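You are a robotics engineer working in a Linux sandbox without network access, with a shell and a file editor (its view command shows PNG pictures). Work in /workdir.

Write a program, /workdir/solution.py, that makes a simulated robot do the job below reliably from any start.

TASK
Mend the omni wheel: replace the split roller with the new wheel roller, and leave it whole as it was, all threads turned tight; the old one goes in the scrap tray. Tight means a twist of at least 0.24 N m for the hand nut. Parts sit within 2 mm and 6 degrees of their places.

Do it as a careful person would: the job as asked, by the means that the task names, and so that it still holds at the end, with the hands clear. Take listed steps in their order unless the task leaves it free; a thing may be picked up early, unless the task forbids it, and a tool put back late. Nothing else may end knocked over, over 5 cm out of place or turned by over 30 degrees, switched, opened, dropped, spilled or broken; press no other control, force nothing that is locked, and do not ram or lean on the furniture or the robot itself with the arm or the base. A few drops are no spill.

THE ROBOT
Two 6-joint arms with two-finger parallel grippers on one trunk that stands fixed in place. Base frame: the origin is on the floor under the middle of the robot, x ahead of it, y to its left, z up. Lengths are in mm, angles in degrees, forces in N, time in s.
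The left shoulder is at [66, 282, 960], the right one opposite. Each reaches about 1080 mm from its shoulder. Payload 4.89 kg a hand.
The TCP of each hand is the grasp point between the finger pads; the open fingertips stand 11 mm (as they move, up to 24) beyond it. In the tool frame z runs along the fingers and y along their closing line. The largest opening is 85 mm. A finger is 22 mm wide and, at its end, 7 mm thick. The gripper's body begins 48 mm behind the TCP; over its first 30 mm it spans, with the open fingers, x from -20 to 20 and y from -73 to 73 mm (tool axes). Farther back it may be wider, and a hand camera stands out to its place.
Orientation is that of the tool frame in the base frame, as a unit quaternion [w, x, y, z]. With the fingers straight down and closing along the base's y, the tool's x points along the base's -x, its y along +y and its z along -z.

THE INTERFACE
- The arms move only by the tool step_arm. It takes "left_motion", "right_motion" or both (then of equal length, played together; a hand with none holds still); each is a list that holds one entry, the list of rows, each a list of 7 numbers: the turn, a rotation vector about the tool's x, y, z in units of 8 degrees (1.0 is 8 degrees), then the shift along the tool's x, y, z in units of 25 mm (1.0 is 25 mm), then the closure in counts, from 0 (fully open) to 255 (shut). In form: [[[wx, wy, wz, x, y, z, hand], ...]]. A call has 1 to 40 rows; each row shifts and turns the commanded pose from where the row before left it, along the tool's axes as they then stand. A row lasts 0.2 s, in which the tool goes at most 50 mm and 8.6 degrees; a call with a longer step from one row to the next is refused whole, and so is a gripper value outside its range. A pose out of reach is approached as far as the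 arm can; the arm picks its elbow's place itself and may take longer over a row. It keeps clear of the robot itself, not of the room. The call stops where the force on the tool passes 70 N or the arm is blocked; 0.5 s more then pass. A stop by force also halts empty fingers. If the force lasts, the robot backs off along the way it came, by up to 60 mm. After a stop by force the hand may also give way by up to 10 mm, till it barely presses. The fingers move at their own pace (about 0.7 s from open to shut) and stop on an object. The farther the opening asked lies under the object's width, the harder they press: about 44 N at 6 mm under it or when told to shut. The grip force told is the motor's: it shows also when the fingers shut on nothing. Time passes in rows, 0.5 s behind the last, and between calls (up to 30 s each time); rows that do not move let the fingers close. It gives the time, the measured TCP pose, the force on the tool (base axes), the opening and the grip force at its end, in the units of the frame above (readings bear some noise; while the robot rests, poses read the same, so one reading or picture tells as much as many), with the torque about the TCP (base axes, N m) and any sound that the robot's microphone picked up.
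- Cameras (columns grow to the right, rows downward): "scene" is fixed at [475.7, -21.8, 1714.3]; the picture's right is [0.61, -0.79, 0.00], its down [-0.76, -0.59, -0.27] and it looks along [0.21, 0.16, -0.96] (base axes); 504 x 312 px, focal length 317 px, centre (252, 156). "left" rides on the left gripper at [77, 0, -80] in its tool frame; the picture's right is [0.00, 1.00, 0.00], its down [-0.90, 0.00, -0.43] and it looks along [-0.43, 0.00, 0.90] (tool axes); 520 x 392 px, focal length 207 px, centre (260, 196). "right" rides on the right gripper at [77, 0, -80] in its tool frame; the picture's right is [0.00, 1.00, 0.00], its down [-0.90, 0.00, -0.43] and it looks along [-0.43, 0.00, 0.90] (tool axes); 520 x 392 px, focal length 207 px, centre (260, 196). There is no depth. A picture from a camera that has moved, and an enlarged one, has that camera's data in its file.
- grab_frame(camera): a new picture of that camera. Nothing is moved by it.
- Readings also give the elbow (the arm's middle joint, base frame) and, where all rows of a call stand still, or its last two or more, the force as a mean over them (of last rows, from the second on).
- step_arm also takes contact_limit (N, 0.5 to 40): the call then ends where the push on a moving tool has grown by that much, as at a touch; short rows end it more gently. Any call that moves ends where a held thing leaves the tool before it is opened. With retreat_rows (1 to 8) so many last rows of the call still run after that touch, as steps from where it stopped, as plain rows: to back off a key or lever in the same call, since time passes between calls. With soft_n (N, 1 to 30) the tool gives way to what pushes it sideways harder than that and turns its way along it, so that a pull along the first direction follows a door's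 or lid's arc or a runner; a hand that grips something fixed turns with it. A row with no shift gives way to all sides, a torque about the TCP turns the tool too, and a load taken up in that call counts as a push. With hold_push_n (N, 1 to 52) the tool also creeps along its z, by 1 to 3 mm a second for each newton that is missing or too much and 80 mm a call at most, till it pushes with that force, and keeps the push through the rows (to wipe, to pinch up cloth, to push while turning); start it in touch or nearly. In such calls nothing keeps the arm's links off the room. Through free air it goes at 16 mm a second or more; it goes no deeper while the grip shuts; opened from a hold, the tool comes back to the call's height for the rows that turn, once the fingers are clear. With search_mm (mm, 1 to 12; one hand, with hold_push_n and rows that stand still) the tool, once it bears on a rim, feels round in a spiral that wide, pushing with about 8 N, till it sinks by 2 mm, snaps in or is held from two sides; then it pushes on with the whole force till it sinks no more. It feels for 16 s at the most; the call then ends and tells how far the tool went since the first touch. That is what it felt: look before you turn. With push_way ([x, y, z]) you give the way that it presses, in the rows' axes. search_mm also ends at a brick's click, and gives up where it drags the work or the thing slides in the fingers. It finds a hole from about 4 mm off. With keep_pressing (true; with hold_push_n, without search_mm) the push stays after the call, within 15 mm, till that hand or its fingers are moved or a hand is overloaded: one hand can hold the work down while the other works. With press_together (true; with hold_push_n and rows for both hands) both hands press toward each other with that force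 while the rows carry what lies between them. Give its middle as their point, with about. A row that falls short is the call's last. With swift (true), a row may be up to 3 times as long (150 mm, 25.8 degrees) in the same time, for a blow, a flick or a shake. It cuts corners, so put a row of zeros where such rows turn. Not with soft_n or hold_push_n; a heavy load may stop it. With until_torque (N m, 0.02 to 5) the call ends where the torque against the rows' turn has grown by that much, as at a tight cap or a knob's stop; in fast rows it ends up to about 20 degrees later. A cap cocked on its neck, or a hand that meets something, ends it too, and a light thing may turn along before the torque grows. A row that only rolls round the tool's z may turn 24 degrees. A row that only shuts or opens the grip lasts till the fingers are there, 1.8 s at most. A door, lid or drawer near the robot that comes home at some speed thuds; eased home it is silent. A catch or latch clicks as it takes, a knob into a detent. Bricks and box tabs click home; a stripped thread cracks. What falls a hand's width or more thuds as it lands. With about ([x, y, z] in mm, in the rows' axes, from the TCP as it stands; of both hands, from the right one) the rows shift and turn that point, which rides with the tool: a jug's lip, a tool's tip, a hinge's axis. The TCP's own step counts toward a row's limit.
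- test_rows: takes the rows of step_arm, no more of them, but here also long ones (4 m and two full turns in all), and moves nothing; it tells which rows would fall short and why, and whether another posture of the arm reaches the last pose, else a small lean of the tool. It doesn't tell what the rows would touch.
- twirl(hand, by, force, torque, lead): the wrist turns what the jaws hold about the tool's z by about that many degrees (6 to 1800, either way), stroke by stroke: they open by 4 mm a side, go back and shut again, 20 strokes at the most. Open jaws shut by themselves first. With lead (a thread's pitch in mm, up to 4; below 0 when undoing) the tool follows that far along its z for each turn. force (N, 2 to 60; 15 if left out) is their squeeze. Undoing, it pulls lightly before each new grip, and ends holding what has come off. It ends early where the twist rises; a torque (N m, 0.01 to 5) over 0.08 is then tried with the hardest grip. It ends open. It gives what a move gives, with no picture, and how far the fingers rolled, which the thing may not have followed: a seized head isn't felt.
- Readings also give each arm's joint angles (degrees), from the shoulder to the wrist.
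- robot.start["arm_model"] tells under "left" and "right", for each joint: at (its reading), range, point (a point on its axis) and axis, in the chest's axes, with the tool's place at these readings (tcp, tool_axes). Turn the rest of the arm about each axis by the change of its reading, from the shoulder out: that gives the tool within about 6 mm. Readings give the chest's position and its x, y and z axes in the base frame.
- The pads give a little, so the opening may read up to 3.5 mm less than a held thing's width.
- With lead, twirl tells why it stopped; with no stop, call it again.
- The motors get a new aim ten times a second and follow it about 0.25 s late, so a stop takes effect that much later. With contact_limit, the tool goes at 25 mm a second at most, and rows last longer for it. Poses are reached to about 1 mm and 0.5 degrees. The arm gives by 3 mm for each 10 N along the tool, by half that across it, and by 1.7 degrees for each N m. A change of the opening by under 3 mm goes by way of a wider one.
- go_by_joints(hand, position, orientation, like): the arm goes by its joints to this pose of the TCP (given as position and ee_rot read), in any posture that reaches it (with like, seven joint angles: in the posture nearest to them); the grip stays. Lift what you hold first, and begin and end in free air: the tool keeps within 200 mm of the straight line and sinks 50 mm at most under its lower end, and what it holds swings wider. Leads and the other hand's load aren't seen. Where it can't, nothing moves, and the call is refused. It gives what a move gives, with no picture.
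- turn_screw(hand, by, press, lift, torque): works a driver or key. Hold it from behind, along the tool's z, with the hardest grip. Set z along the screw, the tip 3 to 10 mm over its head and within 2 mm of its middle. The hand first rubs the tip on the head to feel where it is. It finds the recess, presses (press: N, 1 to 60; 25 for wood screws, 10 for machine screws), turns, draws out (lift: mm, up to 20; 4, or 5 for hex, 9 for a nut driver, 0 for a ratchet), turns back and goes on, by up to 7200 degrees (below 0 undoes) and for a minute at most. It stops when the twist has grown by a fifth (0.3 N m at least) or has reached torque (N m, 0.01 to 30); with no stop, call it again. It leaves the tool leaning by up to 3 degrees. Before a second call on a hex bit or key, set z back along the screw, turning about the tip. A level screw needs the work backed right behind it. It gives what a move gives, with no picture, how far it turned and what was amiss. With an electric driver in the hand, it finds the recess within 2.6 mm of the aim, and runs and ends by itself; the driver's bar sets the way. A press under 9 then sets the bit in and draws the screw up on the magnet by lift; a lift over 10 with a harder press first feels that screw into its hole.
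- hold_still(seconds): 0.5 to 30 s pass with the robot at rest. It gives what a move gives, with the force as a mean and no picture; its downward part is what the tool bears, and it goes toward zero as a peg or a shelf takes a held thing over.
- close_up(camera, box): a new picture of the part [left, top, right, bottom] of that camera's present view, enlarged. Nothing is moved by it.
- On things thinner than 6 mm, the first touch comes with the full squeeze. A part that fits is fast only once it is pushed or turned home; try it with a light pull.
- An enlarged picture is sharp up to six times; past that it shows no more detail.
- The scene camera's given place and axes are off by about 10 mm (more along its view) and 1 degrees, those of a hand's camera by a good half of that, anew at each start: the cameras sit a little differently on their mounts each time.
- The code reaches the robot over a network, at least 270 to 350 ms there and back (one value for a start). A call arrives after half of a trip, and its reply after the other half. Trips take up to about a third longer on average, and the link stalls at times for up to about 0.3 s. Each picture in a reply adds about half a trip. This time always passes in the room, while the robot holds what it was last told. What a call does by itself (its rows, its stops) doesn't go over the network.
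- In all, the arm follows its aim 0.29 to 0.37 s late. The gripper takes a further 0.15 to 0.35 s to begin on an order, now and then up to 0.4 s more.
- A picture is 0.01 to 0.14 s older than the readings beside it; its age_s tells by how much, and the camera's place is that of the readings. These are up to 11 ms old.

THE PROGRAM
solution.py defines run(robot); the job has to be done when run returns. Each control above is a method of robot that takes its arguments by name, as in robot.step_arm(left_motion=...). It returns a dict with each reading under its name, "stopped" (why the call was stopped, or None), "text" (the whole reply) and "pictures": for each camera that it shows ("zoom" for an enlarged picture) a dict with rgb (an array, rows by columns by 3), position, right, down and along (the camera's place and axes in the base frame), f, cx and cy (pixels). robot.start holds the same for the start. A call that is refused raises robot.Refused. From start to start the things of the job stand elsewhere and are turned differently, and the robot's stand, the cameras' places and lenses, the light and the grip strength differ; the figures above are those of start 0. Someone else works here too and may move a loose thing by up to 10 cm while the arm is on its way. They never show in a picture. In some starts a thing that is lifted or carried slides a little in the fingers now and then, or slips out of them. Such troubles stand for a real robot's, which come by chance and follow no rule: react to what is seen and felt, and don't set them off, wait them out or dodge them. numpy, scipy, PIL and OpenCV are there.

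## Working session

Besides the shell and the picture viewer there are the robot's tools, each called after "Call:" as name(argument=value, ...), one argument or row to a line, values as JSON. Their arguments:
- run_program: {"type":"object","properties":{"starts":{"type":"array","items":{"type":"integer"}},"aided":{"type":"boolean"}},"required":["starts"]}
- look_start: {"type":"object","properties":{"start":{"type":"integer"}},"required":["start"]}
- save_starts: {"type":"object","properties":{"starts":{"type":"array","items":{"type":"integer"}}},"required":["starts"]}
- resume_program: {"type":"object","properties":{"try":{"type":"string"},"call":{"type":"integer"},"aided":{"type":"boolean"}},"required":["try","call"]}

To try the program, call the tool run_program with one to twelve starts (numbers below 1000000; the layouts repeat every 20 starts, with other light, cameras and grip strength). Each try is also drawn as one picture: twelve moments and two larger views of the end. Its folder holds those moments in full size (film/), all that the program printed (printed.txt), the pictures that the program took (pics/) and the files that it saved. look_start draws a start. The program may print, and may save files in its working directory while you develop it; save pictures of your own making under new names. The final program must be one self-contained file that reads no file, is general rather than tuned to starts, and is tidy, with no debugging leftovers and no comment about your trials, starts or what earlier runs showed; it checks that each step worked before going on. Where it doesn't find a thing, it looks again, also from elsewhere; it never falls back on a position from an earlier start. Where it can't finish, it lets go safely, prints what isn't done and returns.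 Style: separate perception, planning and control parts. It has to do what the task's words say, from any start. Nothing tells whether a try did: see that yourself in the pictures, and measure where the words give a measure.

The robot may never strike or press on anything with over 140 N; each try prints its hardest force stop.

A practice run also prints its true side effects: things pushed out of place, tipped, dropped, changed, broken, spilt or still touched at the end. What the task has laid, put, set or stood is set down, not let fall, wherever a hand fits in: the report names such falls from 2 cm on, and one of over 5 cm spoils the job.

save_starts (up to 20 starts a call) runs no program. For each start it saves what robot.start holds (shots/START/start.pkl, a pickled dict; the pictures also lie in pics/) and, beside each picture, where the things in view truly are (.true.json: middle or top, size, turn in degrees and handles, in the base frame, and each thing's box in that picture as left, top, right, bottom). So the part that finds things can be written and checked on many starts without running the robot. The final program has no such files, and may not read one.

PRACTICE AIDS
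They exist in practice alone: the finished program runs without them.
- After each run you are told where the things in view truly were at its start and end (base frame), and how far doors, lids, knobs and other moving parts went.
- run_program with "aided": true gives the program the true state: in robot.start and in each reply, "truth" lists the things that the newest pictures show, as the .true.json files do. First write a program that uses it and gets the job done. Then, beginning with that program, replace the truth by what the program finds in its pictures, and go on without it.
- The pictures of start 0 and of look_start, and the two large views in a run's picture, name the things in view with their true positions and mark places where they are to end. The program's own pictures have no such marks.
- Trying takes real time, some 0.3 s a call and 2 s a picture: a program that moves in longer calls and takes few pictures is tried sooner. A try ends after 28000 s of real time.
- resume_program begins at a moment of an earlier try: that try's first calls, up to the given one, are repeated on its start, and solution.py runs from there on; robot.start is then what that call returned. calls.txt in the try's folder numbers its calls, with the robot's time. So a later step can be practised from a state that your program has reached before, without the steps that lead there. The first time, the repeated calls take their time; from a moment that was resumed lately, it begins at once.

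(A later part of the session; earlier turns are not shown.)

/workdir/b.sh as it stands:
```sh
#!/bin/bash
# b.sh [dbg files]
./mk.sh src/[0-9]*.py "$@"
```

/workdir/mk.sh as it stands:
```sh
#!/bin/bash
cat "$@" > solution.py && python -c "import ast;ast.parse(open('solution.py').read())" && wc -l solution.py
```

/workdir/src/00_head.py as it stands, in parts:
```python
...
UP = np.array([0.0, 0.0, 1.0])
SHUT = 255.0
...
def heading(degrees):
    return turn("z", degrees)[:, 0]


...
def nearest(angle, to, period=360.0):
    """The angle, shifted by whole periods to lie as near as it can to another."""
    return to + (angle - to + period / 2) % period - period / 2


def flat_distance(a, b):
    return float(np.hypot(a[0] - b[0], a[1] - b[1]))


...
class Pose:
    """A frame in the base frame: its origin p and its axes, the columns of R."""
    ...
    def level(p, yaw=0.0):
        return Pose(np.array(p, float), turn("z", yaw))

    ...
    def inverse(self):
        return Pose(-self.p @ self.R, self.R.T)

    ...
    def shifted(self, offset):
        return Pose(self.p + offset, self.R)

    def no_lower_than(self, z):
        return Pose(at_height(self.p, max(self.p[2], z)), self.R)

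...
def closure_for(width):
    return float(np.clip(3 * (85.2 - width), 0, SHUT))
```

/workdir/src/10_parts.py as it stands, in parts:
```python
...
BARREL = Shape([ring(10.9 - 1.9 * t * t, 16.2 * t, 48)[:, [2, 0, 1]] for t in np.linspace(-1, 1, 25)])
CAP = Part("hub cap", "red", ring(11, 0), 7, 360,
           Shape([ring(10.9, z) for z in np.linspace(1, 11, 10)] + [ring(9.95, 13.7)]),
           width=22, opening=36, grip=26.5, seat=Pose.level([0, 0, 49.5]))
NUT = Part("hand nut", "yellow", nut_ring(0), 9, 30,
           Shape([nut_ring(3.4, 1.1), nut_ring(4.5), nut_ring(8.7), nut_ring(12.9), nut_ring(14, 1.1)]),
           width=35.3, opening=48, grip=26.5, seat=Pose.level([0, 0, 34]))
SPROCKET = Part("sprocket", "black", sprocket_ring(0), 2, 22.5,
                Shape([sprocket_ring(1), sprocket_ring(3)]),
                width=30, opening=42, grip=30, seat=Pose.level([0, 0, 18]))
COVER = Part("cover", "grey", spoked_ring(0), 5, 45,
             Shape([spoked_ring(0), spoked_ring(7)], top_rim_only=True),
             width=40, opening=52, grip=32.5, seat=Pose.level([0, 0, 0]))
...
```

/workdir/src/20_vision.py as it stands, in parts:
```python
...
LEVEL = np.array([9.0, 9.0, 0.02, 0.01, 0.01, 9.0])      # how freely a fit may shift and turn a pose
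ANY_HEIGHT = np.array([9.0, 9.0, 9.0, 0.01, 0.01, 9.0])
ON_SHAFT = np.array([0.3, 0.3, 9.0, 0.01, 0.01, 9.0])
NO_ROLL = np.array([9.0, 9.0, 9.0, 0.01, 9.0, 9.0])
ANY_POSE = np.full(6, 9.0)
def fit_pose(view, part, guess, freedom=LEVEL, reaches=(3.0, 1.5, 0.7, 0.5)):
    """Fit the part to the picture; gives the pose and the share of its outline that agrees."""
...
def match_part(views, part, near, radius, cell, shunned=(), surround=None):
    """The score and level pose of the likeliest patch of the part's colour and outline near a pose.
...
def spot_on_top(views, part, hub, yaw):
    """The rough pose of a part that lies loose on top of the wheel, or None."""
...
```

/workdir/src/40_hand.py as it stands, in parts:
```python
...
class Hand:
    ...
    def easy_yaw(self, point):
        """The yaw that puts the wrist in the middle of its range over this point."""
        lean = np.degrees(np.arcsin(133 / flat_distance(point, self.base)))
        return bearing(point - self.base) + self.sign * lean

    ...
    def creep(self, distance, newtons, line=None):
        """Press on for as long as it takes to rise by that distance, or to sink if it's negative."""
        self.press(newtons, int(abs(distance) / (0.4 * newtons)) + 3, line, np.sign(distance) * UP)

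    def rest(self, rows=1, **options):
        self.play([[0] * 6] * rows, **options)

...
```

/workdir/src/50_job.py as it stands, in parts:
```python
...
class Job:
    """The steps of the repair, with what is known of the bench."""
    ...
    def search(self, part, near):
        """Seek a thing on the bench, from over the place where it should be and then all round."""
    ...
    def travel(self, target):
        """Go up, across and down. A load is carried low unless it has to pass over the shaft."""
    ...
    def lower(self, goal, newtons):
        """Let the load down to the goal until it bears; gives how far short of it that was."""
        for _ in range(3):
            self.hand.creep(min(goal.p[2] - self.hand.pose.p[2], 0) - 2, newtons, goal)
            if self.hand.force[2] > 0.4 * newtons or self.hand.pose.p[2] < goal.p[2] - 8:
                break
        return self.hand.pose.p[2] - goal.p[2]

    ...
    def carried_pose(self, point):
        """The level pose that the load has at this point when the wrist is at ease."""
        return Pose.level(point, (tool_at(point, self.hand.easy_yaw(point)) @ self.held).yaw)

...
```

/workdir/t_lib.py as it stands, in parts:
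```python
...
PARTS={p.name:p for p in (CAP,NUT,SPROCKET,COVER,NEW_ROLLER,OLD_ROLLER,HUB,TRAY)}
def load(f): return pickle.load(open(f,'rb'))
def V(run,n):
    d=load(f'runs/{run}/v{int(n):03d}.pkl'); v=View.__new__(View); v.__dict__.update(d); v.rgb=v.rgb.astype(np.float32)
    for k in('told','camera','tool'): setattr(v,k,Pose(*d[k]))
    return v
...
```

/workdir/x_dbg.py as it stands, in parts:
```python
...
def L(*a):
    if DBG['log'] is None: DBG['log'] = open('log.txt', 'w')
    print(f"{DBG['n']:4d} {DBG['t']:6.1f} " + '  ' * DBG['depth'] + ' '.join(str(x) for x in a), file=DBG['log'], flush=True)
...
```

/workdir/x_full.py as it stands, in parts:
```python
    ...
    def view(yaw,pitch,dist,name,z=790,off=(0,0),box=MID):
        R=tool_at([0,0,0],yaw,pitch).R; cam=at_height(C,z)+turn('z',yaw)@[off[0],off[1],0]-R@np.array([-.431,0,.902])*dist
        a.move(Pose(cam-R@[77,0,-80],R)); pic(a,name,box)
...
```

```bash
cd /workdir && cat > x_slip.py <<'EOF'

# ---- practice only: let each part go once over the wheel, from a small height, to exercise the recovery
_rng = None; _dropped = set()
_bring = Job.bring
def _drop(job, part):
    global _rng
    hand = job.hand
    _rng = _rng or np.random.default_rng(int(abs(job.robot.start['left_ft_force'][0] * 1000 + job.robot.start['right_ft_force'][1] * 7000 + job.hub.p[0])))
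    _dropped.add(part)
    if part.shape is BARREL:
        a = job.hub.yaw + 22.5 + 45 * _rng.integers(8); r = _rng.uniform(30, 40)
        pose = Pose.level(job.hub.p + r * heading(a) + 16 * UP, nearest(a + _rng.uniform(-15, 15), job.carried_pose(job.hub.p).yaw, 180))
    elif part is COVER:
        yaw = job.carried_pose(job.hub.p).yaw; k = 2 + 4 * _rng.integers(2)
        pose = Pose.level(job.hub.p + 55 * heading(yaw + 45 * (k + 2)) + 14 * UP, yaw)
    else:
        tool = hand.easy_yaw(job.hub.p)
        a = nearest(job.hub.yaw + 22.5, tool + 180 * _rng.integers(2), 45); r = {CAP: 42, NUT: 52, SPROCKET: 56}[part]
        pose = job.carried_pose(job.hub.p + r * heading(a) + 11 * UP)
    job.travel((pose @ job.held.inverse()).no_lower_than(job.hub.p[2] + 108))
    hand.creep(-3, 3)
    job.lower((pose @ job.held.inverse()).shifted(-4 * UP), 2)
    L('DROP', part.name)
    hand.closure = closure_for(part.opening); hand.rest(3)
    hand.creep(40, 6)
    hand.closure = SHUT; hand.rest(); hand.rest(2)
def bring(self, part, target, clear):
    if part not in _dropped: _drop(self, part)
    return _bring(self, part, target, clear)
Job.bring = bring
EOF
./b.sh x_dbg.py x_slip.py
```

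```text
1512 solution.py
```

Call:
run_program(
  starts=[112,113,114,115],
  aided=true,
)

```text
start 112: the program ran to its end; ended at 1341 s after 525 calls; force stops 0; side effects: none; picture: runs/025_start112/film.png
truly, at the start (base frame, mm): wheel roller middle [536.0, 76.0, 764.0], turned -45.0 degrees; wheel roller middle [580.0, 58.0, 764.0], turned 0.0 degrees; wheel roller middle [624.0, 76.0, 764.0], turned 45.0 degrees; wheel roller middle [642.0, 120.0, 764.0], turned 90.0 degrees; wheel roller middle [624.0, 164.0, 764.0], turned 135.0 degrees; wheel roller middle [580.0, 182.0, 764.0], turned 180.0 degrees; wheel roller middle [536.0, 164.0, 764.0], turned -135.0 degrees; wheel roller middle [645.0, 227.0, 757.0], turned -142.0 degrees; wheel cover middle [580.0, 120.0, 776.0], turned -135.0 degrees; drive sprocket middle [580.0, 120.0, 793.0], turned -135.0 degrees; hand nut middle [580.0, 120.0, 808.0], turned -135.0 degrees; hub cap middle [580.0, 120.0, 824.0], turned -135.0 degrees; split roller middle [518.0, 120.0, 764.0], turned -90.0 degrees; omni scrap top [467.0, -34.0, 744.0], turned -145.0 degrees; scrap tray middle [467.0, -34.0, 753.0], turned -145.0 degrees; wheel leaflet middle [804.0, -76.0, 873.0], turned -141.0 degrees
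truly, at the end (base frame, mm): wheel roller middle [535.0, 78.0, 764.0], turned -46.0 degrees; wheel roller middle [578.0, 58.0, 764.0], turned -2.0 degrees; wheel roller middle [623.0, 76.0, 764.0], turned 44.0 degrees; wheel roller middle [642.0, 119.0, 764.0], turned 88.0 degrees; wheel roller middle [624.0, 163.0, 764.0], turned 134.0 degrees; wheel roller middle [581.0, 182.0, 764.0], turned 179.0 degrees; wheel roller middle [537.0, 165.0, 764.0], turned -137.0 degrees; wheel roller middle [518.0, 121.0, 764.0], turned 89.0 degrees; wheel cover middle [580.0, 120.0, 776.0], turned -136.0 degrees; drive sprocket middle [580.0, 120.0, 793.0], turned -137.0 degrees; hand nut middle [580.0, 120.0, 808.0], turned -54.0 degrees; hub cap middle [580.0, 120.0, 824.0], turned -132.0 degrees; split roller middle [464.0, -30.0, 755.0], turned -54.0 degrees; omni scrap top [467.0, -34.0, 744.0], turned -145.0 degrees
done: find the wheel, the new roller and the tray
the hub cap is not in the fingers; looking for it
done: take off the hub cap
the hand nut is not in the fingers; looking for it
done: take off the hand nut
the sprocket is not in the fingers; looking for it
done: take off the sprocket
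the cover is not in the fingers; looking for it
the cover is not in the fingers; looking for it
done: take off the cover
the split roller is not in the fingers; looking for it
done: put the split roller in the scrap tray
the new roller is not in the fingers; looking for it
done: fit the new roller
done: put back the cover
done: put back the sprocket
done: screw the hand nut tight
done: push on the hub cap
done: check the wheel and the tray
sim time 1341.2 calls 525 looks 101

start 113: the program ran to its end; ended at 581 s after 220 calls; force stops 0; side effects: none; picture: runs/025_start113/film.png
truly, at the start (base frame, mm): wheel roller middle [483.0, -325.0, 764.0], turned -90.0 degrees; wheel roller middle [501.0, -369.0, 764.0], turned -45.0 degrees; wheel roller middle [545.0, -387.0, 764.0], turned 0.0 degrees; wheel roller middle [589.0, -369.0, 764.0], turned 45.0 degrees; wheel roller middle [607.0, -325.0, 764.0], turned 90.0 degrees; wheel roller middle [589.0, -281.0, 764.0], turned 135.0 degrees; wheel roller middle [545.0, -263.0, 764.0], turned -180.0 degrees; wheel roller middle [711.0, -401.0, 757.0], turned -143.0 degrees; wheel cover middle [545.0, -325.0, 776.0], turned -180.0 degrees; drive sprocket middle [545.0, -325.0, 793.0], turned -180.0 degrees; hand nut middle [545.0, -325.0, 808.0], turned -180.0 degrees; hub cap middle [545.0, -325.0, 824.0], turned -180.0 degrees; split roller middle [501.0, -281.0, 764.0], turned -135.0 degrees; omni scrap top [384.0, -285.0, 744.0], turned 150.0 degrees; wheel leaflet middle [502.0, -671.0, 873.0], turned 178.0 degrees; wheel hub middle [545.0, -325.0, 789.0], turned -180.0 degrees
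truly, at the end (base frame, mm): wheel roller middle [483.0, -327.0, 764.0], turned -88.0 degrees; wheel roller middle [502.0, -370.0, 764.0], turned -43.0 degrees; wheel roller middle [547.0, -386.0, 764.0], turned 2.0 degrees; wheel roller middle [590.0, -367.0, 764.0], turned 47.0 degrees; wheel roller middle [607.0, -323.0, 764.0], turned 92.0 degrees; wheel roller middle [587.0, -279.0, 764.0], turned 137.0 degrees; wheel roller middle [543.0, -263.0, 764.0], turned -178.0 degrees; wheel roller middle [711.0, -401.0, 757.0], turned -143.0 degrees; wheel cover middle [545.0, -325.0, 776.0], turned -178.0 degrees; drive sprocket middle [597.0, -344.0, 783.0], turned -179.0 degrees; hand nut middle [612.0, -437.0, 747.0], turned -61.0 degrees; hub cap middle [606.0, -209.0, 747.0], turned 105.0 degrees; split roller middle [500.0, -282.0, 764.0], turned -133.0 degrees; omni scrap top [384.0, -285.0, 744.0], turned 150.0 degrees; wheel hub middle [545.0, -325.0, 789.0], turned -178.0 degrees; scrap tray middle [384.0, -285.0, 753.0], turned 150.0 degrees
done: find the wheel, the new roller and the tray
the hub cap is not in the fingers; looking for it
done: take off the hub cap
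the hand nut is not in the fingers; looking for it
done: take off the hand nut
the sprocket is not in the fingers; looking for it
stopped because the sprocket lies askew on the wheel
not done: take off the sprocket; take off the cover; put the split roller in the scrap tray; fit the new roller; put back the cover; put back the sprocket; screw the hand nut tight; push on the hub cap; check the wheel and the tray
sim time 580.8 calls 220 looks 44

start 114: the program ran to its end; ended at 1319 s after 515 calls; force stops 0; side effects: none; picture: runs/025_start114/film.png
truly, at the start (base frame, mm): wheel roller middle [677.0, 6.0, 764.0], turned -45.0 degrees; wheel roller middle [721.0, -13.0, 764.0], turned 0.0 degrees; wheel roller middle [765.0, 6.0, 764.0], turned 45.0 degrees; wheel roller middle [783.0, 49.0, 764.0], turned 90.0 degrees; wheel roller middle [765.0, 93.0, 764.0], turned 135.0 degrees; wheel roller middle [721.0, 111.0, 764.0], turned 180.0 degrees; wheel roller middle [677.0, 93.0, 764.0], turned -135.0 degrees; wheel roller middle [814.0, 194.0, 757.0], turned -134.0 degrees; wheel cover middle [721.0, 49.0, 776.0], turned -135.0 degrees; drive sprocket middle [721.0, 49.0, 793.0], turned -135.0 degrees; hand nut middle [721.0, 49.0, 808.0], turned -135.0 degrees; hub cap middle [721.0, 49.0, 824.0], turned -135.0 degrees; split roller middle [659.0, 49.0, 764.0], turned -90.0 degrees; omni scrap top [530.0, -10.0, 744.0], turned -125.0 degrees; scrap tray middle [530.0, -10.0, 753.0], turned -125.0 degrees; wheel leaflet middle [892.0, -154.0, 873.0], turned -132.0 degrees
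truly, at the end (base frame, mm): wheel roller middle [676.0, 6.0, 764.0], turned -47.0 degrees; wheel roller middle [720.0, -13.0, 764.0], turned -2.0 degrees; wheel roller middle [764.0, 4.0, 764.0], turned 44.0 degrees; wheel roller middle [783.0, 48.0, 764.0], turned 89.0 degrees; wheel roller middle [766.0, 92.0, 764.0], turned 133.0 degrees; wheel roller middle [723.0, 111.0, 764.0], turned 178.0 degrees; wheel roller middle [678.0, 94.0, 764.0], turned -136.0 degrees; wheel roller middle [659.0, 51.0, 764.0], turned 89.0 degrees; wheel cover middle [721.0, 49.0, 776.0], turned -136.0 degrees; drive sprocket middle [721.0, 49.0, 793.0], turned -137.0 degrees; hand nut middle [721.0, 49.0, 808.0], turned -58.0 degrees; hub cap middle [721.0, 49.0, 824.0], turned -137.0 degrees; split roller middle [519.0, -4.0, 755.0], turned -30.0 degrees; omni scrap top [530.0, -10.0, 744.0], turned -125.0 degrees
done: find the wheel, the new roller and the tray
the hub cap is not in the fingers; looking for it
done: take off the hub cap
the hand nut is not in the fingers; looking for it
done: take off the hand nut
the sprocket is not in the fingers; looking for it
the sprocket is not in the fingers; looking for it
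done: take off the sprocket
the cover is not in the fingers; looking for it
done: take off the cover
the split roller is not in the fingers; looking for it
done: put the split roller in the scrap tray
the new roller is not in the fingers; looking for it
done: fit the new roller
done: put back the cover
done: put back the sprocket
done: screw the hand nut tight
done: push on the hub cap
done: check the wheel and the tray
sim time 1318.4 calls 515 looks 95

start 115: the program ran to its end; ended at 615 s after 248 calls; force stops 0; side effects: none; picture: runs/025_start115/film.png
truly, at the start (base frame, mm): wheel roller middle [571.0, 41.0, 764.0], turned -45.0 degrees; wheel roller middle [615.0, 23.0, 764.0], turned 0.0 degrees; wheel roller middle [659.0, 41.0, 764.0], turned 45.0 degrees; wheel roller middle [677.0, 85.0, 764.0], turned 90.0 degrees; wheel roller middle [659.0, 129.0, 764.0], turned 135.0 degrees; wheel roller middle [615.0, 147.0, 764.0], turned 180.0 degrees; wheel roller middle [571.0, 129.0, 764.0], turned -135.0 degrees; wheel roller middle [549.0, 193.0, 757.0], turned -148.0 degrees; wheel cover middle [615.0, 85.0, 776.0], turned -135.0 degrees; drive sprocket middle [615.0, 85.0, 793.0], turned -135.0 degrees; hand nut middle [615.0, 85.0, 808.0], turned -135.0 degrees; hub cap middle [615.0, 85.0, 824.0], turned -135.0 degrees; split roller middle [553.0, 85.0, 764.0], turned -90.0 degrees; omni scrap top [528.0, -64.0, 744.0], turned -154.0 degrees; scrap tray middle [528.0, -64.0, 753.0], turned -154.0 degrees; folded t-shirt middle [857.0, 323.0, 771.0], turned -134.0 degrees
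truly, at the end (base frame, mm): wheel roller middle [572.0, 40.0, 764.0], turned -44.0 degrees; wheel roller middle [617.0, 23.0, 764.0], turned 2.0 degrees; wheel roller middle [660.0, 42.0, 764.0], turned 46.0 degrees; wheel roller middle [677.0, 87.0, 764.0], turned 91.0 degrees; wheel roller middle [658.0, 130.0, 764.0], turned 136.0 degrees; wheel roller middle [614.0, 147.0, 764.0], turned -179.0 degrees; wheel roller middle [570.0, 128.0, 764.0], turned -134.0 degrees; wheel roller middle [549.0, 193.0, 757.0], turned -148.0 degrees; wheel cover middle [615.0, 85.0, 776.0], turned -134.0 degrees; drive sprocket middle [668.0, 66.0, 782.0], turned -133.0 degrees; hand nut middle [476.0, 69.0, 747.0], turned -41.0 degrees; hub cap middle [412.0, 25.0, 747.0], turned -62.0 degrees; split roller middle [553.0, 83.0, 764.0], turned -89.0 degrees; omni scrap top [528.0, -64.0, 744.0], turned -154.0 degrees; roller cradle middle [549.0, 193.0, 749.0], turned -148.0 degrees
done: find the wheel, the new roller and the tray
the hub cap is not in the fingers; looking for it
done: take off the hub cap
the hand nut is not in the fingers; looking for it
done: take off the hand nut
the sprocket is not in the fingers; looking for it
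the sprocket is not in the wheel; looking for it
the sprocket is not in the wheel; looking for it
the sprocket is not in the wheel; looking for it
stopped because the sprocket keeps getting away
not done: take off the sprocket; take off the cover; put the split roller in the scrap tray; fit the new roller; put back the cover; put back the sprocket; screw the hand nut tight; push on the hub cap; check the wheel and the tray
sim time 614.9 calls 248 looks 52
```

```bash
cd /workdir; for s in 113 115; do echo == $s; n=$(grep -n "DROP sprocket" runs/025_start$s/log.txt | head -1 | sed 's/.*:\s*\([0-9]*\) .*/\1/' ); n=$(grep "DROP sprocket" runs/025_start$s/log.txt | awk '{print $1}'); python lg.py 025_start$s $n $((n+32)) 0 | cut -c1-200; done
```

```text
== 113
203 536.3 < lower => 0.60
203 536.3 DROP sprocket
206 545.7 !! set_down Mishap the sprocket is not in the fingers
206 545.7 > recover sprocket
207 547.7 > let_wheel_go
207 547.7 > find_in_wheel sprocket
209 550.3 @ view 39 [ 544.72 -324.53 772.1 ] 88 TRUE wheel cover [545.0, -325.0, 776.0] y-178.0 t0
209 550.3 < measure_on_shaft view39 sprocket <[ 544.86 -324.66 785.1 ] y137.0 t0.0> => None
211 554.6 @ view 40 [ 544.86 -324.66 772.1 ] 88 TRUE wheel cover [545.0, -325.0, 776.0] y-178.0 t0
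211 554.6 < measure_on_shaft view40 sprocket <[ 544.92 -324.7 785.1 ] y137.0 t0.0> => None
211 554.6 > find_on_top sprocket
213 558.3 @ view 41 [ 544.92 -324.7 772.1 ] 125 TRUE wheel cover [545.0, -325.0, 776.0] y-178.0 t0
215 563.9 @ view 42 [ 544.92 -324.7 772.1 ] 125 TRUE wheel cover [545.0, -325.0, 776.0] y-178.0 t0
217 569.5 @ view 43 [ 544.92 -324.7 772.1 ] 125 TRUE wheel cover [545.0, -325.0, 776.0] y-178.0 t0
217 569.5 < spot_on_top (view41, view42, view43) sprocket <[ 544.92 -324.7 767.1 ] y137.0 t0.0> 135.58 => <[ 595.77 -345.85 771.1 ] y135.6 t0.0>
217 569.5 < find_on_top => <[ 595.77 -345.85 771.1 ] y135.6 t0.0>
217 569.5 > locate sprocket
219 576.4 @ view 44 [ 595.77 -345.85 771.1 ] 56.00 TRUE drive sprocket [597.0, -344.0, 783.0] y-179.0 t1
219 576.4 < measure_part view44 sprocket <[ 595.77 -345.85 771.1 ] y135.6 t0.0> 22 => None
219 576.4 !! locate Failure the sprocket lies askew on the wheel
219 576.4 !! take Failure the sprocket lies askew on the wheel
219 576.4 !! shift Failure the sprocket lies askew on the wheel
219 576.4 !! lay_aside Failure the sprocket lies askew on the wheel
219 576.4 > withdraw
219 576.4 > let_wheel_go
== 115
212 537.4 < lower => 0.60
212 537.4 DROP sprocket
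215 546.1 !! set_down Mishap the sprocket is not in the fingers
215 546.1 > recover sprocket
216 548.1 > let_wheel_go
216 548.1 > find_in_wheel sprocket
218 550.7 @ view 39 [615.2 85.1 771.9] 88 TRUE wheel cover [615.0, 85.0, 776.0] y-134.0 t0
218 550.7 < measure_on_shaft view39 sprocket <[615.29 85.14 784.9 ] y-178.7 t0.0> => <[615.29 85.14 784.9 ] y-169.9 t0.0>
218 550.7 < find_in_wheel => <[615.29 85.14 784.9 ] y-169.9 t0.0>
218 550.7 > find_in_wheel sprocket
220 553.0 @ view 40 [615.29 85.14 771.9 ] 88 TRUE wheel cover [615.0, 85.0, 776.0] y-134.0 t0
220 553.0 < measure_on_shaft view40 sprocket <[614.99 85.26 784.9 ] y-178.7 t0.0> => None
222 557.6 @ view 41 [614.99 85.26 771.9 ] 88 TRUE wheel cover [615.0, 85.0, 776.0] y-134.0 t0
222 557.6 < measure_on_shaft view41 sprocket <[615.05 85.27 784.9 ] y-178.7 t0.0> => None
222 557.6 !! take Mishap the sprocket is not in the wheel
222 557.6 > recover sprocket
223 559.7 > let_wheel_go
223 559.7 > find_in_wheel sprocket
225 563.5 @ view 42 [615.05 85.27 771.9 ] 88 TRUE wheel cover [615.0, 85.0, 776.0] y-134.0 t0
225 563.5 < measure_on_shaft view42 sprocket <[615.03 85.38 784.9 ] y-178.7 t0.0> => <[615.03 85.38 784.9 ] y176.2 t0.0>
225 563.5 < find_in_wheel => <[615.03 85.38 784.9 ] y176.2 t0.0>
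225 563.5 > find_in_wheel sprocket
227 565.8 @ view 43 [615.03 85.38 771.9 ] 88 TRUE wheel cover [615.0, 85.0, 776.0] y-134.0 t0
227 565.8 < measure_on_shaft view43 sprocket <[615.33 85.22 784.9 ] y-178.7 t0.0> => None
229 570.3 @ view 44 [615.33 85.22 771.9 ] 88 TRUE wheel cover [615.0, 85.0, 776.0] y-134.0 t0
229 570.3 < measure_on_shaft view44 sprocket <[615.16 85.26 784.9 ] y-178.7 t0.0> => None
229 570.3 !! take Mishap the sprocket is not in the wheel
229 570.3 > recover sprocket
230 572.5 > let_wheel_go
230 572.5 > find_in_wheel sprocket
232 576.0 @ view 45 [615.16 85.26 771.9 ] 88 TRUE wheel cover [615.0, 85.0, 776.0] y-134.0 t0
232 576.0 < measure_on_shaft view45 sprocket <[615.18 85.44 784.9 ] y-178.7 t0.0> => <[615.18 85.44 784.9 ] y173.8 t0.0>
232 576.0 < find_in_wheel => <[615.18 85.44 784.9 ] y173.8 t0.0>
232 576.0 > find_in_wheel sprocket
234 578.4 @ view 46 [615.18 85.44 771.9 ] 88 TRUE wheel cover [615.0, 85.0, 776.0] y-134.0 t0
234 578.4 < measure_on_shaft view46 sprocket <[615.37 85.22 784.9 ] y-178.7 t0.0> => None
236 582.8 @ view 47 [615.37 85.22 771.9 ] 88 TRUE wheel cover [615.0, 85.0, 776.0] y-134.0 t0
236 582.8 < measure_on_shaft view47 sprocket <[615.13 85.01 784.9 ] y-178.7 t0.0> => None
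236 582.8 !! take Mishap the sprocket is not in the wheel
236 582.8 > recover sprocket
237 584.9 > let_wheel_go
237 584.9 > find_in_wheel sprocket
239 588.5 @ view 48 [615.13 85.01 771.9 ] 88 TRUE wheel cover [615.0, 85.0, 776.0] y-134.0 t0
239 588.5 < measure_on_shaft view48 sprocket <[615.21 85.26 784.9 ] y-178.7 t0.0> => None
241 593.0 @ view 49 [615.21 85.26 771.9 ] 88 TRUE wheel cover [615.0, 85.0, 776.0] y-134.0 t0
241 593.0 < measure_on_shaft view49 sprocket <[615.21 85.12 784.9 ] y-178.7 t0.0> => None
241 593.0 > find_on_top sprocket
243 596.8 @ view 50 [615.21 85.12 771.9 ] 125 TRUE wheel cover [615.0, 85.0, 776.0] y-134.0 t0
```

```bash
cd /workdir && for s in 112 114; do echo == $s; n=$(grep "> fit_cap" runs/025_start$s/log.txt | awk '{print $1}'); python lg.py 025_start$s $n $((n+13)) 2 | cut -c1-220; done
```

```text
== 112
506 1295.3 . l8 g255 {push6} p=[597. -9.2 785.2] y-27.3 F=[-0.8 -0.5 0.2] Tz=-0.03 w=22.1
506 1295.3 > fit_cap hub cap
506 1295.3 > bring hub cap <[580.16 120.02 816.4 ] y178.7 t0.0> 15.50
507 1300.0 . l19 g255 p=[580.3 120.3 857.9] y-113.1 F=[-0.5 -0.9 -0.6] Tz=-0.04 w=22.1
508 1300.0 @ view 96 [580.55 120.04 838.8 ] 25.00 HELD hub cap intool [-0.4 -0.2 18.9] y-134.0 t0
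508 1300.0 < measure_held view96 hub cap <[580.55 120.04 831.8 ] y178.4 t0.2> => <[580.84 120.38 831.8 ] y178.4 t0.2>
508 1300.0 < bring => <[579.6 119.87 842.5 ] y67.2 t0.3>
508 1300.0 > lower <[579.6 119.87 842.5 ] y67.2 t0.3> 4
509 1304.6 . l14 g255 {push4} p=[580. 120.4 843.5] y-112.6 F=[-0.6 1. 3.6] Tz=0.02 w=22.1
509 1304.6 < lower => 1.00
510 1307.4 . l9 g255 {push20} p=[580. 120.3 842.3] y-112.4 F=[-2.1 5. 20.9] Tz=-0.03 w=22.1 heard: snap
511 1309.1 . l4 g255 {push1} p=[579.7 120.6 842.4] y-112.6 F=[ 2.4 -0.6 -0.1] Tz=0.02 w=22.1
512 1310.7 . l3 g255 {push1, 'until_torque': 0.15} p=[579.6 120.6 842.4] y-111.2 F=[ 2.3 -2.5 -0.2] Tz=0.0 w=22.1
512 1310.7 > confirm hub cap
512 1310.7 > let_go hub cap
513 1312.6 . l4 g255 {push1} p=[579.9 120.5 842.3] y-111.1 F=[ 1.5 -1.1 0.1] Tz=-0.02 w=22.1
514 1314.1 . l1 g148 p=[579.9 120.5 842.3] y-111.1 F=[-0.1 -0.3 0.5] Tz=0.0 w=35.6
514 1314.1 > find_in_wheel hub cap
514 1314.1 > look_at_wheel (0, 20)
515 1317.9 . l14 g148 p=[576.9 120.8 878. ] y-17.2 F=[0.6 0. 0.1] Tz=-0.03 w=35.6
516 1317.9 @ view 97 [580.16 120.02 771.9 ] 88 TRUE wheel cover [580.0, 120.0, 776.0] y-136.0 t0
516 1317.9 > measure_hub view97
516 1317.9 < measure_hub => True
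516 1317.9 < look_at_wheel => view97
516 1317.9 < measure_on_shaft view97 hub cap <[579.88 120.21 816.4 ] y178.9 t0.0> => <[579.88 120.21 816.4 ] y178.5 t0.0>
516 1317.9 < find_in_wheel => <[579.88 120.21 816.4 ] y178.5 t0.0>
516 1317.9 > final_check
516 1317.9 > look_at_wheel (0, 20)
517 1320.3 . l3 g148 p=[576.9 120.7 879. ] y-17.4 F=[1.1 0.4 0.3] Tz=-0.01 w=35.6
518 1320.3 @ view 98 [579.88 120.21 771.9 ] 88 TRUE wheel cover [580.0, 120.0, 776.0] y-136.0 t0
518 1320.3 > measure_hub view98
518 1320.3 < measure_hub => True
518 1320.3 < look_at_wheel => view98
518 1320.3 > look_at_wheel (90, 110)
519 1324.5 . l13 g148 p=[580.7 117.6 878.3] y73.0 F=[-0.4 -1.4 0. ] Tz=-0.02 w=35.6
== 114
496 1271.2 . l8 g255 {push6} p=[841.4 101.4 785.9] y-13.4 F=[ 0.1 -0.6 0.7] Tz=0.0 w=21.9
496 1271.2 > fit_cap hub cap
496 1271.2 > bring hub cap <[721.1 49.12 816.2 ] y178.4 t0.0> 15.50
497 1276.5 . l21 g255 p=[720.9 48.7 857.3] y-114.1 F=[ 0.5 -0.3 -0.3] Tz=0.01 w=21.9
498 1276.5 @ view 90 [721.27 48.99 838.2 ] 25.00 HELD hub cap intool [-0.7 0.4 18.3] y-139.0 t0
498 1276.5 < measure_held view90 hub cap <[721.27 48.99 831.2 ] y178.5 t0.1> => <[720.77 48.12 831.2 ] y177.9 t0.1>
498 1276.5 < bring => <[721.21 49.71 842.3 ] y66.4 t0.3>
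498 1276.5 > lower <[721.21 49.71 842.3 ] y66.4 t0.3> 4
499 1281.2 . l14 g255 {push4} p=[721.4 49.8 843.5] y-113.6 F=[-0.8 0.8 3.7] Tz=0.01 w=21.9
499 1281.2 < lower => 1.20
500 1284.1 . l9 g255 {push20} p=[721.3 49.6 842.2] y-113.6 F=[-5.4 2.5 20. ] Tz=0.0 w=21.9 heard: snap
501 1285.9 . l4 g255 {push1} p=[720.8 49.9 842.5] y-113.6 F=[3.5 0.1 0.7] Tz=0.01 w=21.9
502 1287.5 . l3 g255 {push1, 'until_torque': 0.15} p=[720.6 49.8 842.6] y-112.2 F=[ 3.1 -1.2 2.3] Tz=-0.06 w=21.9
502 1287.5 > confirm hub cap
502 1287.5 > let_go hub cap
503 1289.4 . l4 g255 {push1} p=[721.1 49.7 842.3] y-112.0 F=[ 3.3 -0.5 2.2] Tz=-0.02 w=21.9
504 1291.0 . l1 g148 p=[720.7 50. 842.2] y-111.6 F=[-0.2 0.5 0.2] Tz=-0.03 w=35.5
504 1291.0 > find_in_wheel hub cap
504 1291.0 > look_at_wheel (0, 20)
505 1294.8 . l14 g148 p=[717.7 50.4 877.8] y-19.5 F=[ 0.6 0.6 -0.5] Tz=0.0 w=35.5
506 1294.8 @ view 91 [721.1 49.12 771.7 ] 88 TRUE wheel cover [721.0, 49.0, 776.0] y-136.0 t0
506 1294.8 > measure_hub view91
506 1294.8 < measure_hub => True
506 1294.8 < look_at_wheel => view91
506 1294.8 < measure_on_shaft view91 hub cap <[720.74 49.35 816.2 ] y178.6 t0.0> => <[720.74 49.35 816.2 ] y177.9 t0.0>
506 1294.8 < find_in_wheel => <[720.74 49.35 816.2 ] y177.9 t0.0>
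506 1294.8 > final_check
506 1294.8 > look_at_wheel (0, 20)
507 1297.1 . l3 g148 p=[718.2 49.6 878.8] y-19.0 F=[ 1. 0.6 -0.1] Tz=-0.01 w=35.5
508 1297.1 @ view 92 [720.74 49.35 771.7 ] 88 TRUE wheel cover [721.0, 49.0, 776.0] y-136.0 t0
508 1297.1 > measure_hub view92
508 1297.1 < measure_hub => True
508 1297.1 < look_at_wheel => view92
508 1297.1 > look_at_wheel (90, 110)
509 1301.4 . l13 g148 p=[720.8 47. 878.9] y70.6 F=[ 0.1 -0.7 0.2] Tz=-0.01 w=35.5
```

```bash
cd /workdir && cat > t15.py <<'EOF'
exec(open('t_lib.py').read())
from multiprocessing import Pool
from collections import defaultdict
def cases(run):
    for l in open(f'runs/{run}/log.txt'):
        m=re.search(r'measure_on_shaft view(\d+) ([a-z ]+?) <\[([^\]]*)\] y(\S+) t\S+> => <\[([^\]]*)\] y(\S+) t',l)
        if m: yield run,int(m[1]),m[2],[float(x) for x in m[5].split()],float(m[6])
def one(c):
    run,n,name,p,yaw=c; part=PARTS[name]; v=V(run,n); pose=Pose.level(p,yaw)
    return run,n,name,fit_pose(v,part,pose,ON_SHAFT)[1],match_part([v],part,pose,3,1.0)[0]
cs=[c for d in sorted(glob.glob('runs/022_*')+glob.glob('runs/021_*')+glob.glob('runs/025_*')) for c in cases(d[5:])]
with Pool(4) as p: rs=p.map(one,cs)
by=defaultdict(list)
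for r in rs: by[r[2]].append(r)
for k,v in by.items():
    print(k,len(v),'share',[(r[0][4:],r[1],round(r[3],2)) for r in sorted(v,key=lambda r:r[3])[:6]])
    print('    colour',[(r[0][4:],r[1],round(r[4],2)) for r in sorted(v,key=lambda r:r[4])[:6]])
EOF
nproc; time python t15.py
```

```text
2
hub cap 52 share [('start70', 16, 0.98), ('start70', 54, 0.98), ('start78', 16, 0.98), ('start41', 16, 0.99), ('start41', 54, 0.99), ('start60', 53, 0.99)]
    colour [('start113', 16, 0.91), ('start73', 53, 0.91), ('start47', 16, 0.92), ('start73', 16, 0.92), ('start70', 54, 0.92), ('start71', 53, 0.93)]
hand nut 52 share [('start80', 50, 0.85), ('start53', 59, 0.87), ('start60', 21, 0.87), ('start80', 21, 0.87), ('start49', 21, 0.87), ('start47', 21, 0.88)]
    colour [('start60', 21, 0.75), ('start60', 50, 0.75), ('start75', 50, 0.75), ('start45', 50, 0.76), ('start80', 21, 0.76), ('start54', 21, 0.76)]
sprocket 57 share [('start115', 39, 0.38), ('start114', 39, 0.38), ('start115', 42, 0.39), ('start115', 45, 0.41), ('start114', 40, 0.43), ('start73', 26, 0.7)]
    colour [('start115', 45, -0.29), ('start115', 39, -0.29), ('start115', 42, -0.28), ('start114', 40, -0.21), ('start114', 39, -0.2), ('start72', 26, 0.49)]
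cover 50 share [('start43', 44, 0.96), ('start78', 44, 0.97), ('start41', 45, 0.97), ('start81', 31, 0.97), ('start114', 52, 0.97), ('start112', 88, 0.97)]
    colour [('start73', 31, 0.93), ('start56', 31, 0.94), ('start56', 45, 0.94), ('start72', 31, 0.94), ('start49', 31, 0.94), ('start72', 46, 0.94)]
real	0m10.659s
user	0m19.125s
sys	0m0.863s
```

```bash
cd /workdir && cat > t16.py <<'EOF'
exec(open('t_lib.py').read())
import json
def mp(view,part,near,freedom):
    score, rough = match_part([view], part, near, 22, 1.0)
    yaws = np.arange(4) * part.period / 4 if part.period < 45 else [0.0]
    guesses = [near] + [Pose.level(rough.p, rough.yaw + yaw) for yaw in yaws if score > 0.3]
    return max((fit_pose(view, part, guess, freedom) for guess in guesses), key=lambda fit: fit[1])
for d in sorted(glob.glob('runs/023_*')):
    if not os.path.exists(d+'/drops.json'): continue
    for r in json.load(open(d+'/drops.json')):
        part=PARTS[r['part']]; t=r['true']
        if not t: continue
        hub=Pose.level(r['hub'][:3],r['hub'][3]); c=np.array(t['centre'])
        if flat_distance(c,hub.p)>80: continue
        p=spot_on_top([V(d[5:],n) for n in r['views'][2:5]],part,hub,0)
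        if not p: continue
        out=[]
        for fr in (ANY_HEIGHT,NO_ROLL if part.shape is BARREL else ANY_POSE):
            out.append(' '.join(f"{s:.2f}/{flat_distance(q.p,c):.0f}/z{q.p[2]-767:.0f}/t{q.tilt:.0f}" for q,s in (mp(V(d[5:],n),part,p,fr) for n in r['views'][5:8])))
        print(d[14:],f"{part.name:12s} z{c[2]-767:.0f} t{t['tilt']}",' || '.join(out))
for run,n,p in [('025_start113',44,Pose.level([595.77,-345.85,771.1],135.6))]:
    for fr in (LEVEL,ANY_HEIGHT,ANY_POSE):
        q,s=mp(V(run,n),SPROCKET,p,fr); print(s,q.p,q.yaw,q.tilt)
EOF
python t16.py | sort -k2,3 -s
```

```text
0.6283783783783784 [ 597.87 -344.53  773.52] 135.9423163143444 0.00016813489080088896
0.64 [ 598.1  -344.68  772.94] 135.9751585823462 0.8298069474353662
0.38513513513513514 [ 599.15 -345.39  771.1 ] 158.4226564270442 0.00044888768263502736
85 cover        z16 t1 0.87/1/z7/t0 0.89/1/z7/t0 0.89/0/z7/t0 || 0.87/1/z7/t1 0.86/1/z7/t1 0.97/0/z7/t1
86 cover        z16 t3 0.58/1/z7/t0 0.55/1/z8/t0 0.48/2/z3/t0 || 0.89/1/z7/t4 0.96/1/z7/t3 0.98/1/z7/t3
82 hand nut     z14 t0 0.87/0/z8/t0 0.85/1/z7/t0 0.81/0/z8/t0 || 0.87/0/z8/t0 0.84/1/z7/t1 0.89/1/z8/t3
83 hand nut     z14 t1 0.76/1/z8/t0 0.93/1/z7/t0 0.83/0/z8/t0 || 0.76/1/z8/t1 0.91/0/z7/t1 0.87/0/z9/t2
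84 hand nut     z15 t179 0.89/1/z3/t0 0.84/1/z4/t0 0.87/1/z4/t0 || 0.90/1/z4/t1 0.83/1/z4/t1 0.88/1/z4/t1
85 hand nut     z14 t0 0.80/1/z7/t0 0.92/0/z7/t0 0.62/1/z8/t0 || 0.81/1/z7/t0 0.92/0/z7/t0 0.64/0/z8/t2
86 hand nut     z14 t1 0.88/0/z8/t0 0.93/1/z7/t0 0.91/1/z9/t0 || 0.86/0/z7/t1 0.92/0/z7/t1 0.90/0/z9/t1
87 hand nut     z14 t0 0.70/0/z7/t0 0.90/0/z7/t0 0.88/1/z8/t0 || 0.49/1/z8/t16 0.91/0/z7/t0 0.90/0/z8/t3
88 hand nut     z14 t1 0.90/1/z7/t0 0.92/0/z7/t0 0.67/1/z8/t0 || 0.90/1/z7/t1 0.93/0/z7/t1 0.66/1/z8/t1
82 hub cap      z10 t155 0.23/2/z2/t0 0.38/2/z-0/t0 0.49/7/z-9/t0 || 0.61/2/z9/t19 0.57/2/z7/t17 1.00/2/z7/t24
86 hub cap      z5 t66 0.37/1/z-2/t0 0.28/5/z-9/t0 0.27/6/z9/t0 || 0.43/2/z4/t23 0.36/5/z-6/t10 0.34/3/z4/t6
87 hub cap      z4 t72 0.21/8/z10/t0 0.17/1/z-2/t0 0.30/1/z-4/t0 || 0.30/3/z-1/t18 0.36/2/z-7/t29 0.42/3/z-6/t26
88 hub cap      z14 t0 0.74/1/z8/t0 0.89/0/z6/t0 0.92/1/z7/t0 || 0.78/1/z9/t3 0.97/2/z12/t5 0.95/0/z7/t2
83 split roller z11 t43 0.42/1/z11/t0 0.35/4/z3/t0 0.45/1/z14/t0 || 0.47/2/z14/t7 0.36/6/z0/t7 0.45/1/z14/t0
86 split roller z11 t176 0.40/4/z18/t0 0.36/1/z14/t0 0.34/8/z-4/t0 || 0.35/6/z22/t1 0.39/1/z14/t1 0.45/13/z-13/t9
87 split roller z11 t41 0.55/1/z9/t0 0.71/0/z12/t0 0.43/2/z7/t0 || 0.72/1/z12/t3 0.74/0/z13/t2 0.51/1/z13/t6
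91 sprocket     z15 t1 0.61/1/z5/t0 0.66/1/z5/t0 0.61/0/z7/t0 || 0.66/1/z7/t2 0.68/1/z6/t1 0.61/0/z7/t0
90 sprocket     z21 t14 0.25/1/z7/t0 0.27/4/z3/t0 0.28/12/z5/t0 || 0.59/2/z12/t14 0.71/3/z12/t14 0.35/5/z8/t11
89 sprocket     z33 t56 0.29/12/z21/t0 0.25/4/z27/t0 0.39/4/z25/t0 || 0.28/12/z23/t6 0.29/5/z26/t3 0.39/4/z24/t1
84 sprocket     z34 t62 0.35/14/z23/t0 0.33/8/z18/t0 0.24/11/z17/t0 || 0.37/13/z25/t3 0.34/9/z18/t23 0.31/8/z29/t12
88 sprocket     z34 t56 0.32/13/z19/t0 0.26/2/z26/t0 0.28/9/z10/t0 || 0.31/11/z19/t8 0.27/3/z17/t1 0.26/8/z19/t20
```

```bash
cd /workdir && n=$(grep "DROP cover" runs/025_start112/log.txt | awk '{print $1}'); python lg.py 025_start112 $n $((n+50)) 1 | grep -v -E "match_part|measure_on_shaft|find_in_wheel|let_wheel" | cut -c1-190
```

```text
254 664.9 . l7 g255 {push2} p=[524.6 118.7 806.3] y-17.5 F=[-0.5 -0.4 2.8] Tz=-0.03 w=40.0
254 664.9 < lower => -2.70
254 664.9 DROP cover
255 666.9 . l3 g100 p=[524.3 118.8 805.3] y-17.5 F=[-0.3 -0.4 -1.3] Tz=0.01 w=51.6
256 671.8 . l20 g100 {push6} p=[524.5 118.4 849.1] y-17.5 F=[ 1. -0.2 0.3] Tz=-0.01 w=51.6
257 673.7 . l1 g255 p=[524.5 118.4 849. ] y-17.5 F=[ 0. -0.2 -0.3] Tz=-0.02 w=0.0
257 673.7 !! set_down Mishap the cover is not in the fingers
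257 673.7 > recover cover
258 675.7 . l2 g100 p=[524.5 118.4 849. ] y-17.5 F=[-0.6 -0.9 -0.8] Tz=-0.01 w=52.0
259 678.2 . l8 g100 p=[578.2 120.8 878.3] y-17.1 F=[-1. 0.3 -0.9] Tz=-0.02 w=52.0
260 678.2 @ view 51 [579.97 120.21 771.9 ] 88 TRUE wheel hub [580.0, 120.0, 789.0] y-133.0 t0
261 682.7 . l13 g100 p=[579.2 117.2 878.7] y72.8 F=[-0.4 0.5 0.3] Tz=0.02 w=52.0
262 682.7 @ view 52 [580.14 119.98 771.9 ] 88 TRUE wheel hub [580.0, 120.0, 789.0] y-133.0 t0
262 682.7 > find_on_top cover
263 686.7 . l10 g100 p=[585.5 95.9 918.6] y-257.1 F=[-0.1 0.7 -0.4] Tz=0.01 w=52.0
264 686.7 @ view 53 [580.09 120.21 771.9 ] 125 TRUE wheel hub [580.0, 120.0, 789.0] y-133.0 t0
265 692.4 . l21 g100 p=[554.3 127.5 918.2] y-17.0 F=[-0.2 -0.2 0.1] Tz=0.01 w=52.0
266 692.4 @ view 54 [580.09 120.21 771.9 ] 125 TRUE wheel hub [580.0, 120.0, 789.0] y-133.0 t0
267 698.1 . l21 g100 p=[599.3 138.2 918.7] y-137.2 F=[ 1. -0.7 -0.2] Tz=-0.01 w=52.0
268 698.1 @ view 55 [580.09 120.21 771.9 ] 125 TRUE wheel hub [580.0, 120.0, 789.0] y-133.0 t0
268 698.1 < spot_on_top (view53, view54, view55) cover <[580.09 120.21 766.9 ] y-178.0 t0.0> -178.41 => <[525.29 117.91 774.9 ] y-178.4 t0.0>
268 698.1 < find_on_top => <[525.29 117.91 774.9 ] y-178.4 t0.0>
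268 698.1 > locate cover
269 706.3 . l26 g100 p=[523.6 117.2 850.2] y10.7 F=[-0.3 0.6 0.5] Tz=-0.01 w=52.0
270 706.3 @ view 56 [525.29 117.91 774.9 ] 98.65 TRUE wheel cover [525.0, 119.0, 783.0] y-134.0 t0
270 706.3 < measure_part view56 cover <[525.29 117.91 774.9 ] y-178.4 t0.0> 22 => <[524.22 118.77 774.89] y-178.5 t0.0>
271 708.9 . l3 g100 p=[525.3 118.5 849.3] y11.3 F=[ 0.6 -0.3 -0.8] Tz=0.0 w=52.0
272 711.6 . l9 g100 {'contact_limit': 5} p=[525.5 119.1 808.1] y10.7 F=[-0.4 -0.9 0.4] Tz=0.0 w=52.0
274 715.3 . l1 g255 p=[524. 119. 807.3] y10.9 F=[ 0.3 -0.4 0.3] Tz=-0.02 w=39.4
275 717.8 . l8 g255 {push6} p=[524. 118.9 823. ] y10.9 F=[-0.5 -0.7 0.2] Tz=-0.02 w=39.4
275 717.8 > set_down [744.02 132.11 739.9 ] cover
275 717.8 > bring cover <[744.02 132.11 739.9 ] y158.1 t0.0> 22
276 721.6 . l17 g255 p=[742.4 131.7 849.5] y-12.6 F=[-0.8 -1. 0.2] Tz=0.03 w=0.2 STOP stopped in row 15 (left hand): the held thing left the tool; the commanded pose is now the measured one
276 721.6 !! bring Mishap the cover is not in the fingers
276 721.6 !! set_down Mishap the cover is not in the fingers
276 721.6 > recover cover
277 723.7 . l2 g100 p=[743.8 132.8 847.6] y-12.6 F=[ 0.6 -0.2 -0.1] Tz=0.0 w=52.1
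278 726.6 . l10 g100 p=[577.3 119.6 879.2] y-17.1 F=[-0.2 -0.1 0. ] Tz=0.0 w=52.1
279 726.6 @ view 57 [580.09 120.21 771.9 ] 88 TRUE wheel hub [580.0, 120.0, 789.0] y-133.0 t0
280 731.3 . l13 g100 p=[579.1 119. 879.4] y72.9 F=[ 0.1 -0.7 0.1] Tz=0.01 w=52.1
281 731.3 @ view 58 [580.02 120.06 771.9 ] 88 TRUE wheel hub [580.0, 120.0, 789.0] y-133.0 t0
281 731.3 > find_on_top cover
282 735.4 . l10 g100 p=[586.5 94.3 918.8] y-257.4 F=[-0.6 0. 0. ] Tz=0.03 w=52.1
283 735.4 @ view 59 [579.86 120.12 771.9 ] 125 TRUE wheel hub [580.0, 120.0, 789.0] y-133.0 t0
284 741.1 . l21 g100 p=[553.7 126.9 917.7] y-17.0 F=[0.5 0.5 0. ] Tz=0.0 w=52.1
285 741.1 @ view 60 [579.86 120.12 771.9 ] 125 TRUE wheel hub [580.0, 120.0, 789.0] y-133.0 t0
286 746.8 . l21 g100 p=[599.1 138.4 918.4] y-137.1 F=[-0.1 -0.5 -0.3] Tz=0.0 w=52.1
287 746.8 @ view 61 [579.86 120.12 771.9 ] 125 TRUE wheel hub [580.0, 120.0, 789.0] y-133.0 t0
287 746.8 < spot_on_top (view59, view60, view61) cover <[579.86 120.12 766.9 ] y-178.3 t0.0> 157.94 => None
287 746.8 > search cover [742.69 131.25 817.1 ]
288 752.9 . l15 g100 p=[ 757.9 193.8 1100.7] y-102.8 F=[0. 0.2 1.1] Tz=-0.03 w=52.1
289 752.9 @ view 62
290 760.1 . l28 g100 p=[ 728.9 68.7 1099.6] y77.6 F=[ 0.4 -0.4 0.6] Tz=-0.01 w=52.1
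291 760.1 @ view 63
291 760.1 < search => <[740.04 108.6 739.9 ] y154.9 t0.0>
291 760.1 > locate cover
292 767.0 . l24 g100 p=[739.5 110.1 814.7] y-14.4 F=[-0.2 0.8 -0.3] Tz=0.01 w=52.1
293 767.0 @ view 64 [740.04 108.6 739.9 ] 98.65 TRUE wheel cover [739.0, 111.0, 749.0] y-159.0 t0
293 767.0 < measure_part view64 cover <[740.04 108.6 739.9 ] y154.9 t0.0> 22 => <[738.88 110.61 739.9 ] y155.9 t0.0>
294 769.6 . l3 g100 p=[739.5 110.1 814.8] y-14.4 F=[ 0.5 0.7 -0.7] Tz=0.01 w=52.1
295 772.4 . l9 g100 {'contact_limit': 5} p=[738.3 109.9 773.1] y-14.4 F=[0.4 0.4 0.3] Tz=0.0 w=52.1
297 775.9 . l1 g255 p=[738.9 111. 772.3] y-13.9 F=[-0.6 0.3 3. ] Tz=0.02 w=39.1
298 778.5 . l8 g255 {push6} p=[738.4 111. 792.5] y-13.9 F=[ 1. -0.6 -0.9] Tz=0.01 w=39.1
298 778.5 > set_down [744.02 132.11 739.9 ] cover
298 778.5 > bring cover <[744.02 132.11 739.9 ] y157.3 t0.0> 22
299 781.3 . l9 g255 p=[744.2 132.3 794.8] y-12.5 F=[ 0.1 -0.4 0.4] Tz=0.0 w=39.1
300 781.3 @ view 65 [744.06 131.93 767.4 ] 84.65 HELD wheel cover intool [-0.9 -0. 23.8] y-158.0 t0
300 781.3 < measure_held view65 cover <[744.06 131.93 762.4 ] y157.3 t0.2> => <[744.7 132.29 762.39] y157.3 t0.2>
301 787.2 . l19 g255 {push4} p=[744. 131.7 772.3] y-12.5 F=[-1.5 0.4 2.5] Tz=-0.04 w=39.1
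301 787.2 < lower => -0.01
302 789.1 . l4 g255 {push1} p=[743.9 131.7 772.2] y-12.5 F=[-0.7 0.2 -0.1] Tz=0.01 w=39.1
303 790.7 . l1 g100 p=[743.9 131.8 772.2] y-12.5 F=[0.7 0.2 0.4] Tz=0.0 w=52.3
303 790.7 > locate cover
304 792.5 . l4 g100 p=[743.7 132. 815.1] y-12.5 F=[-1.1 0.4 0. ] Tz=0.0 w=52.3
```

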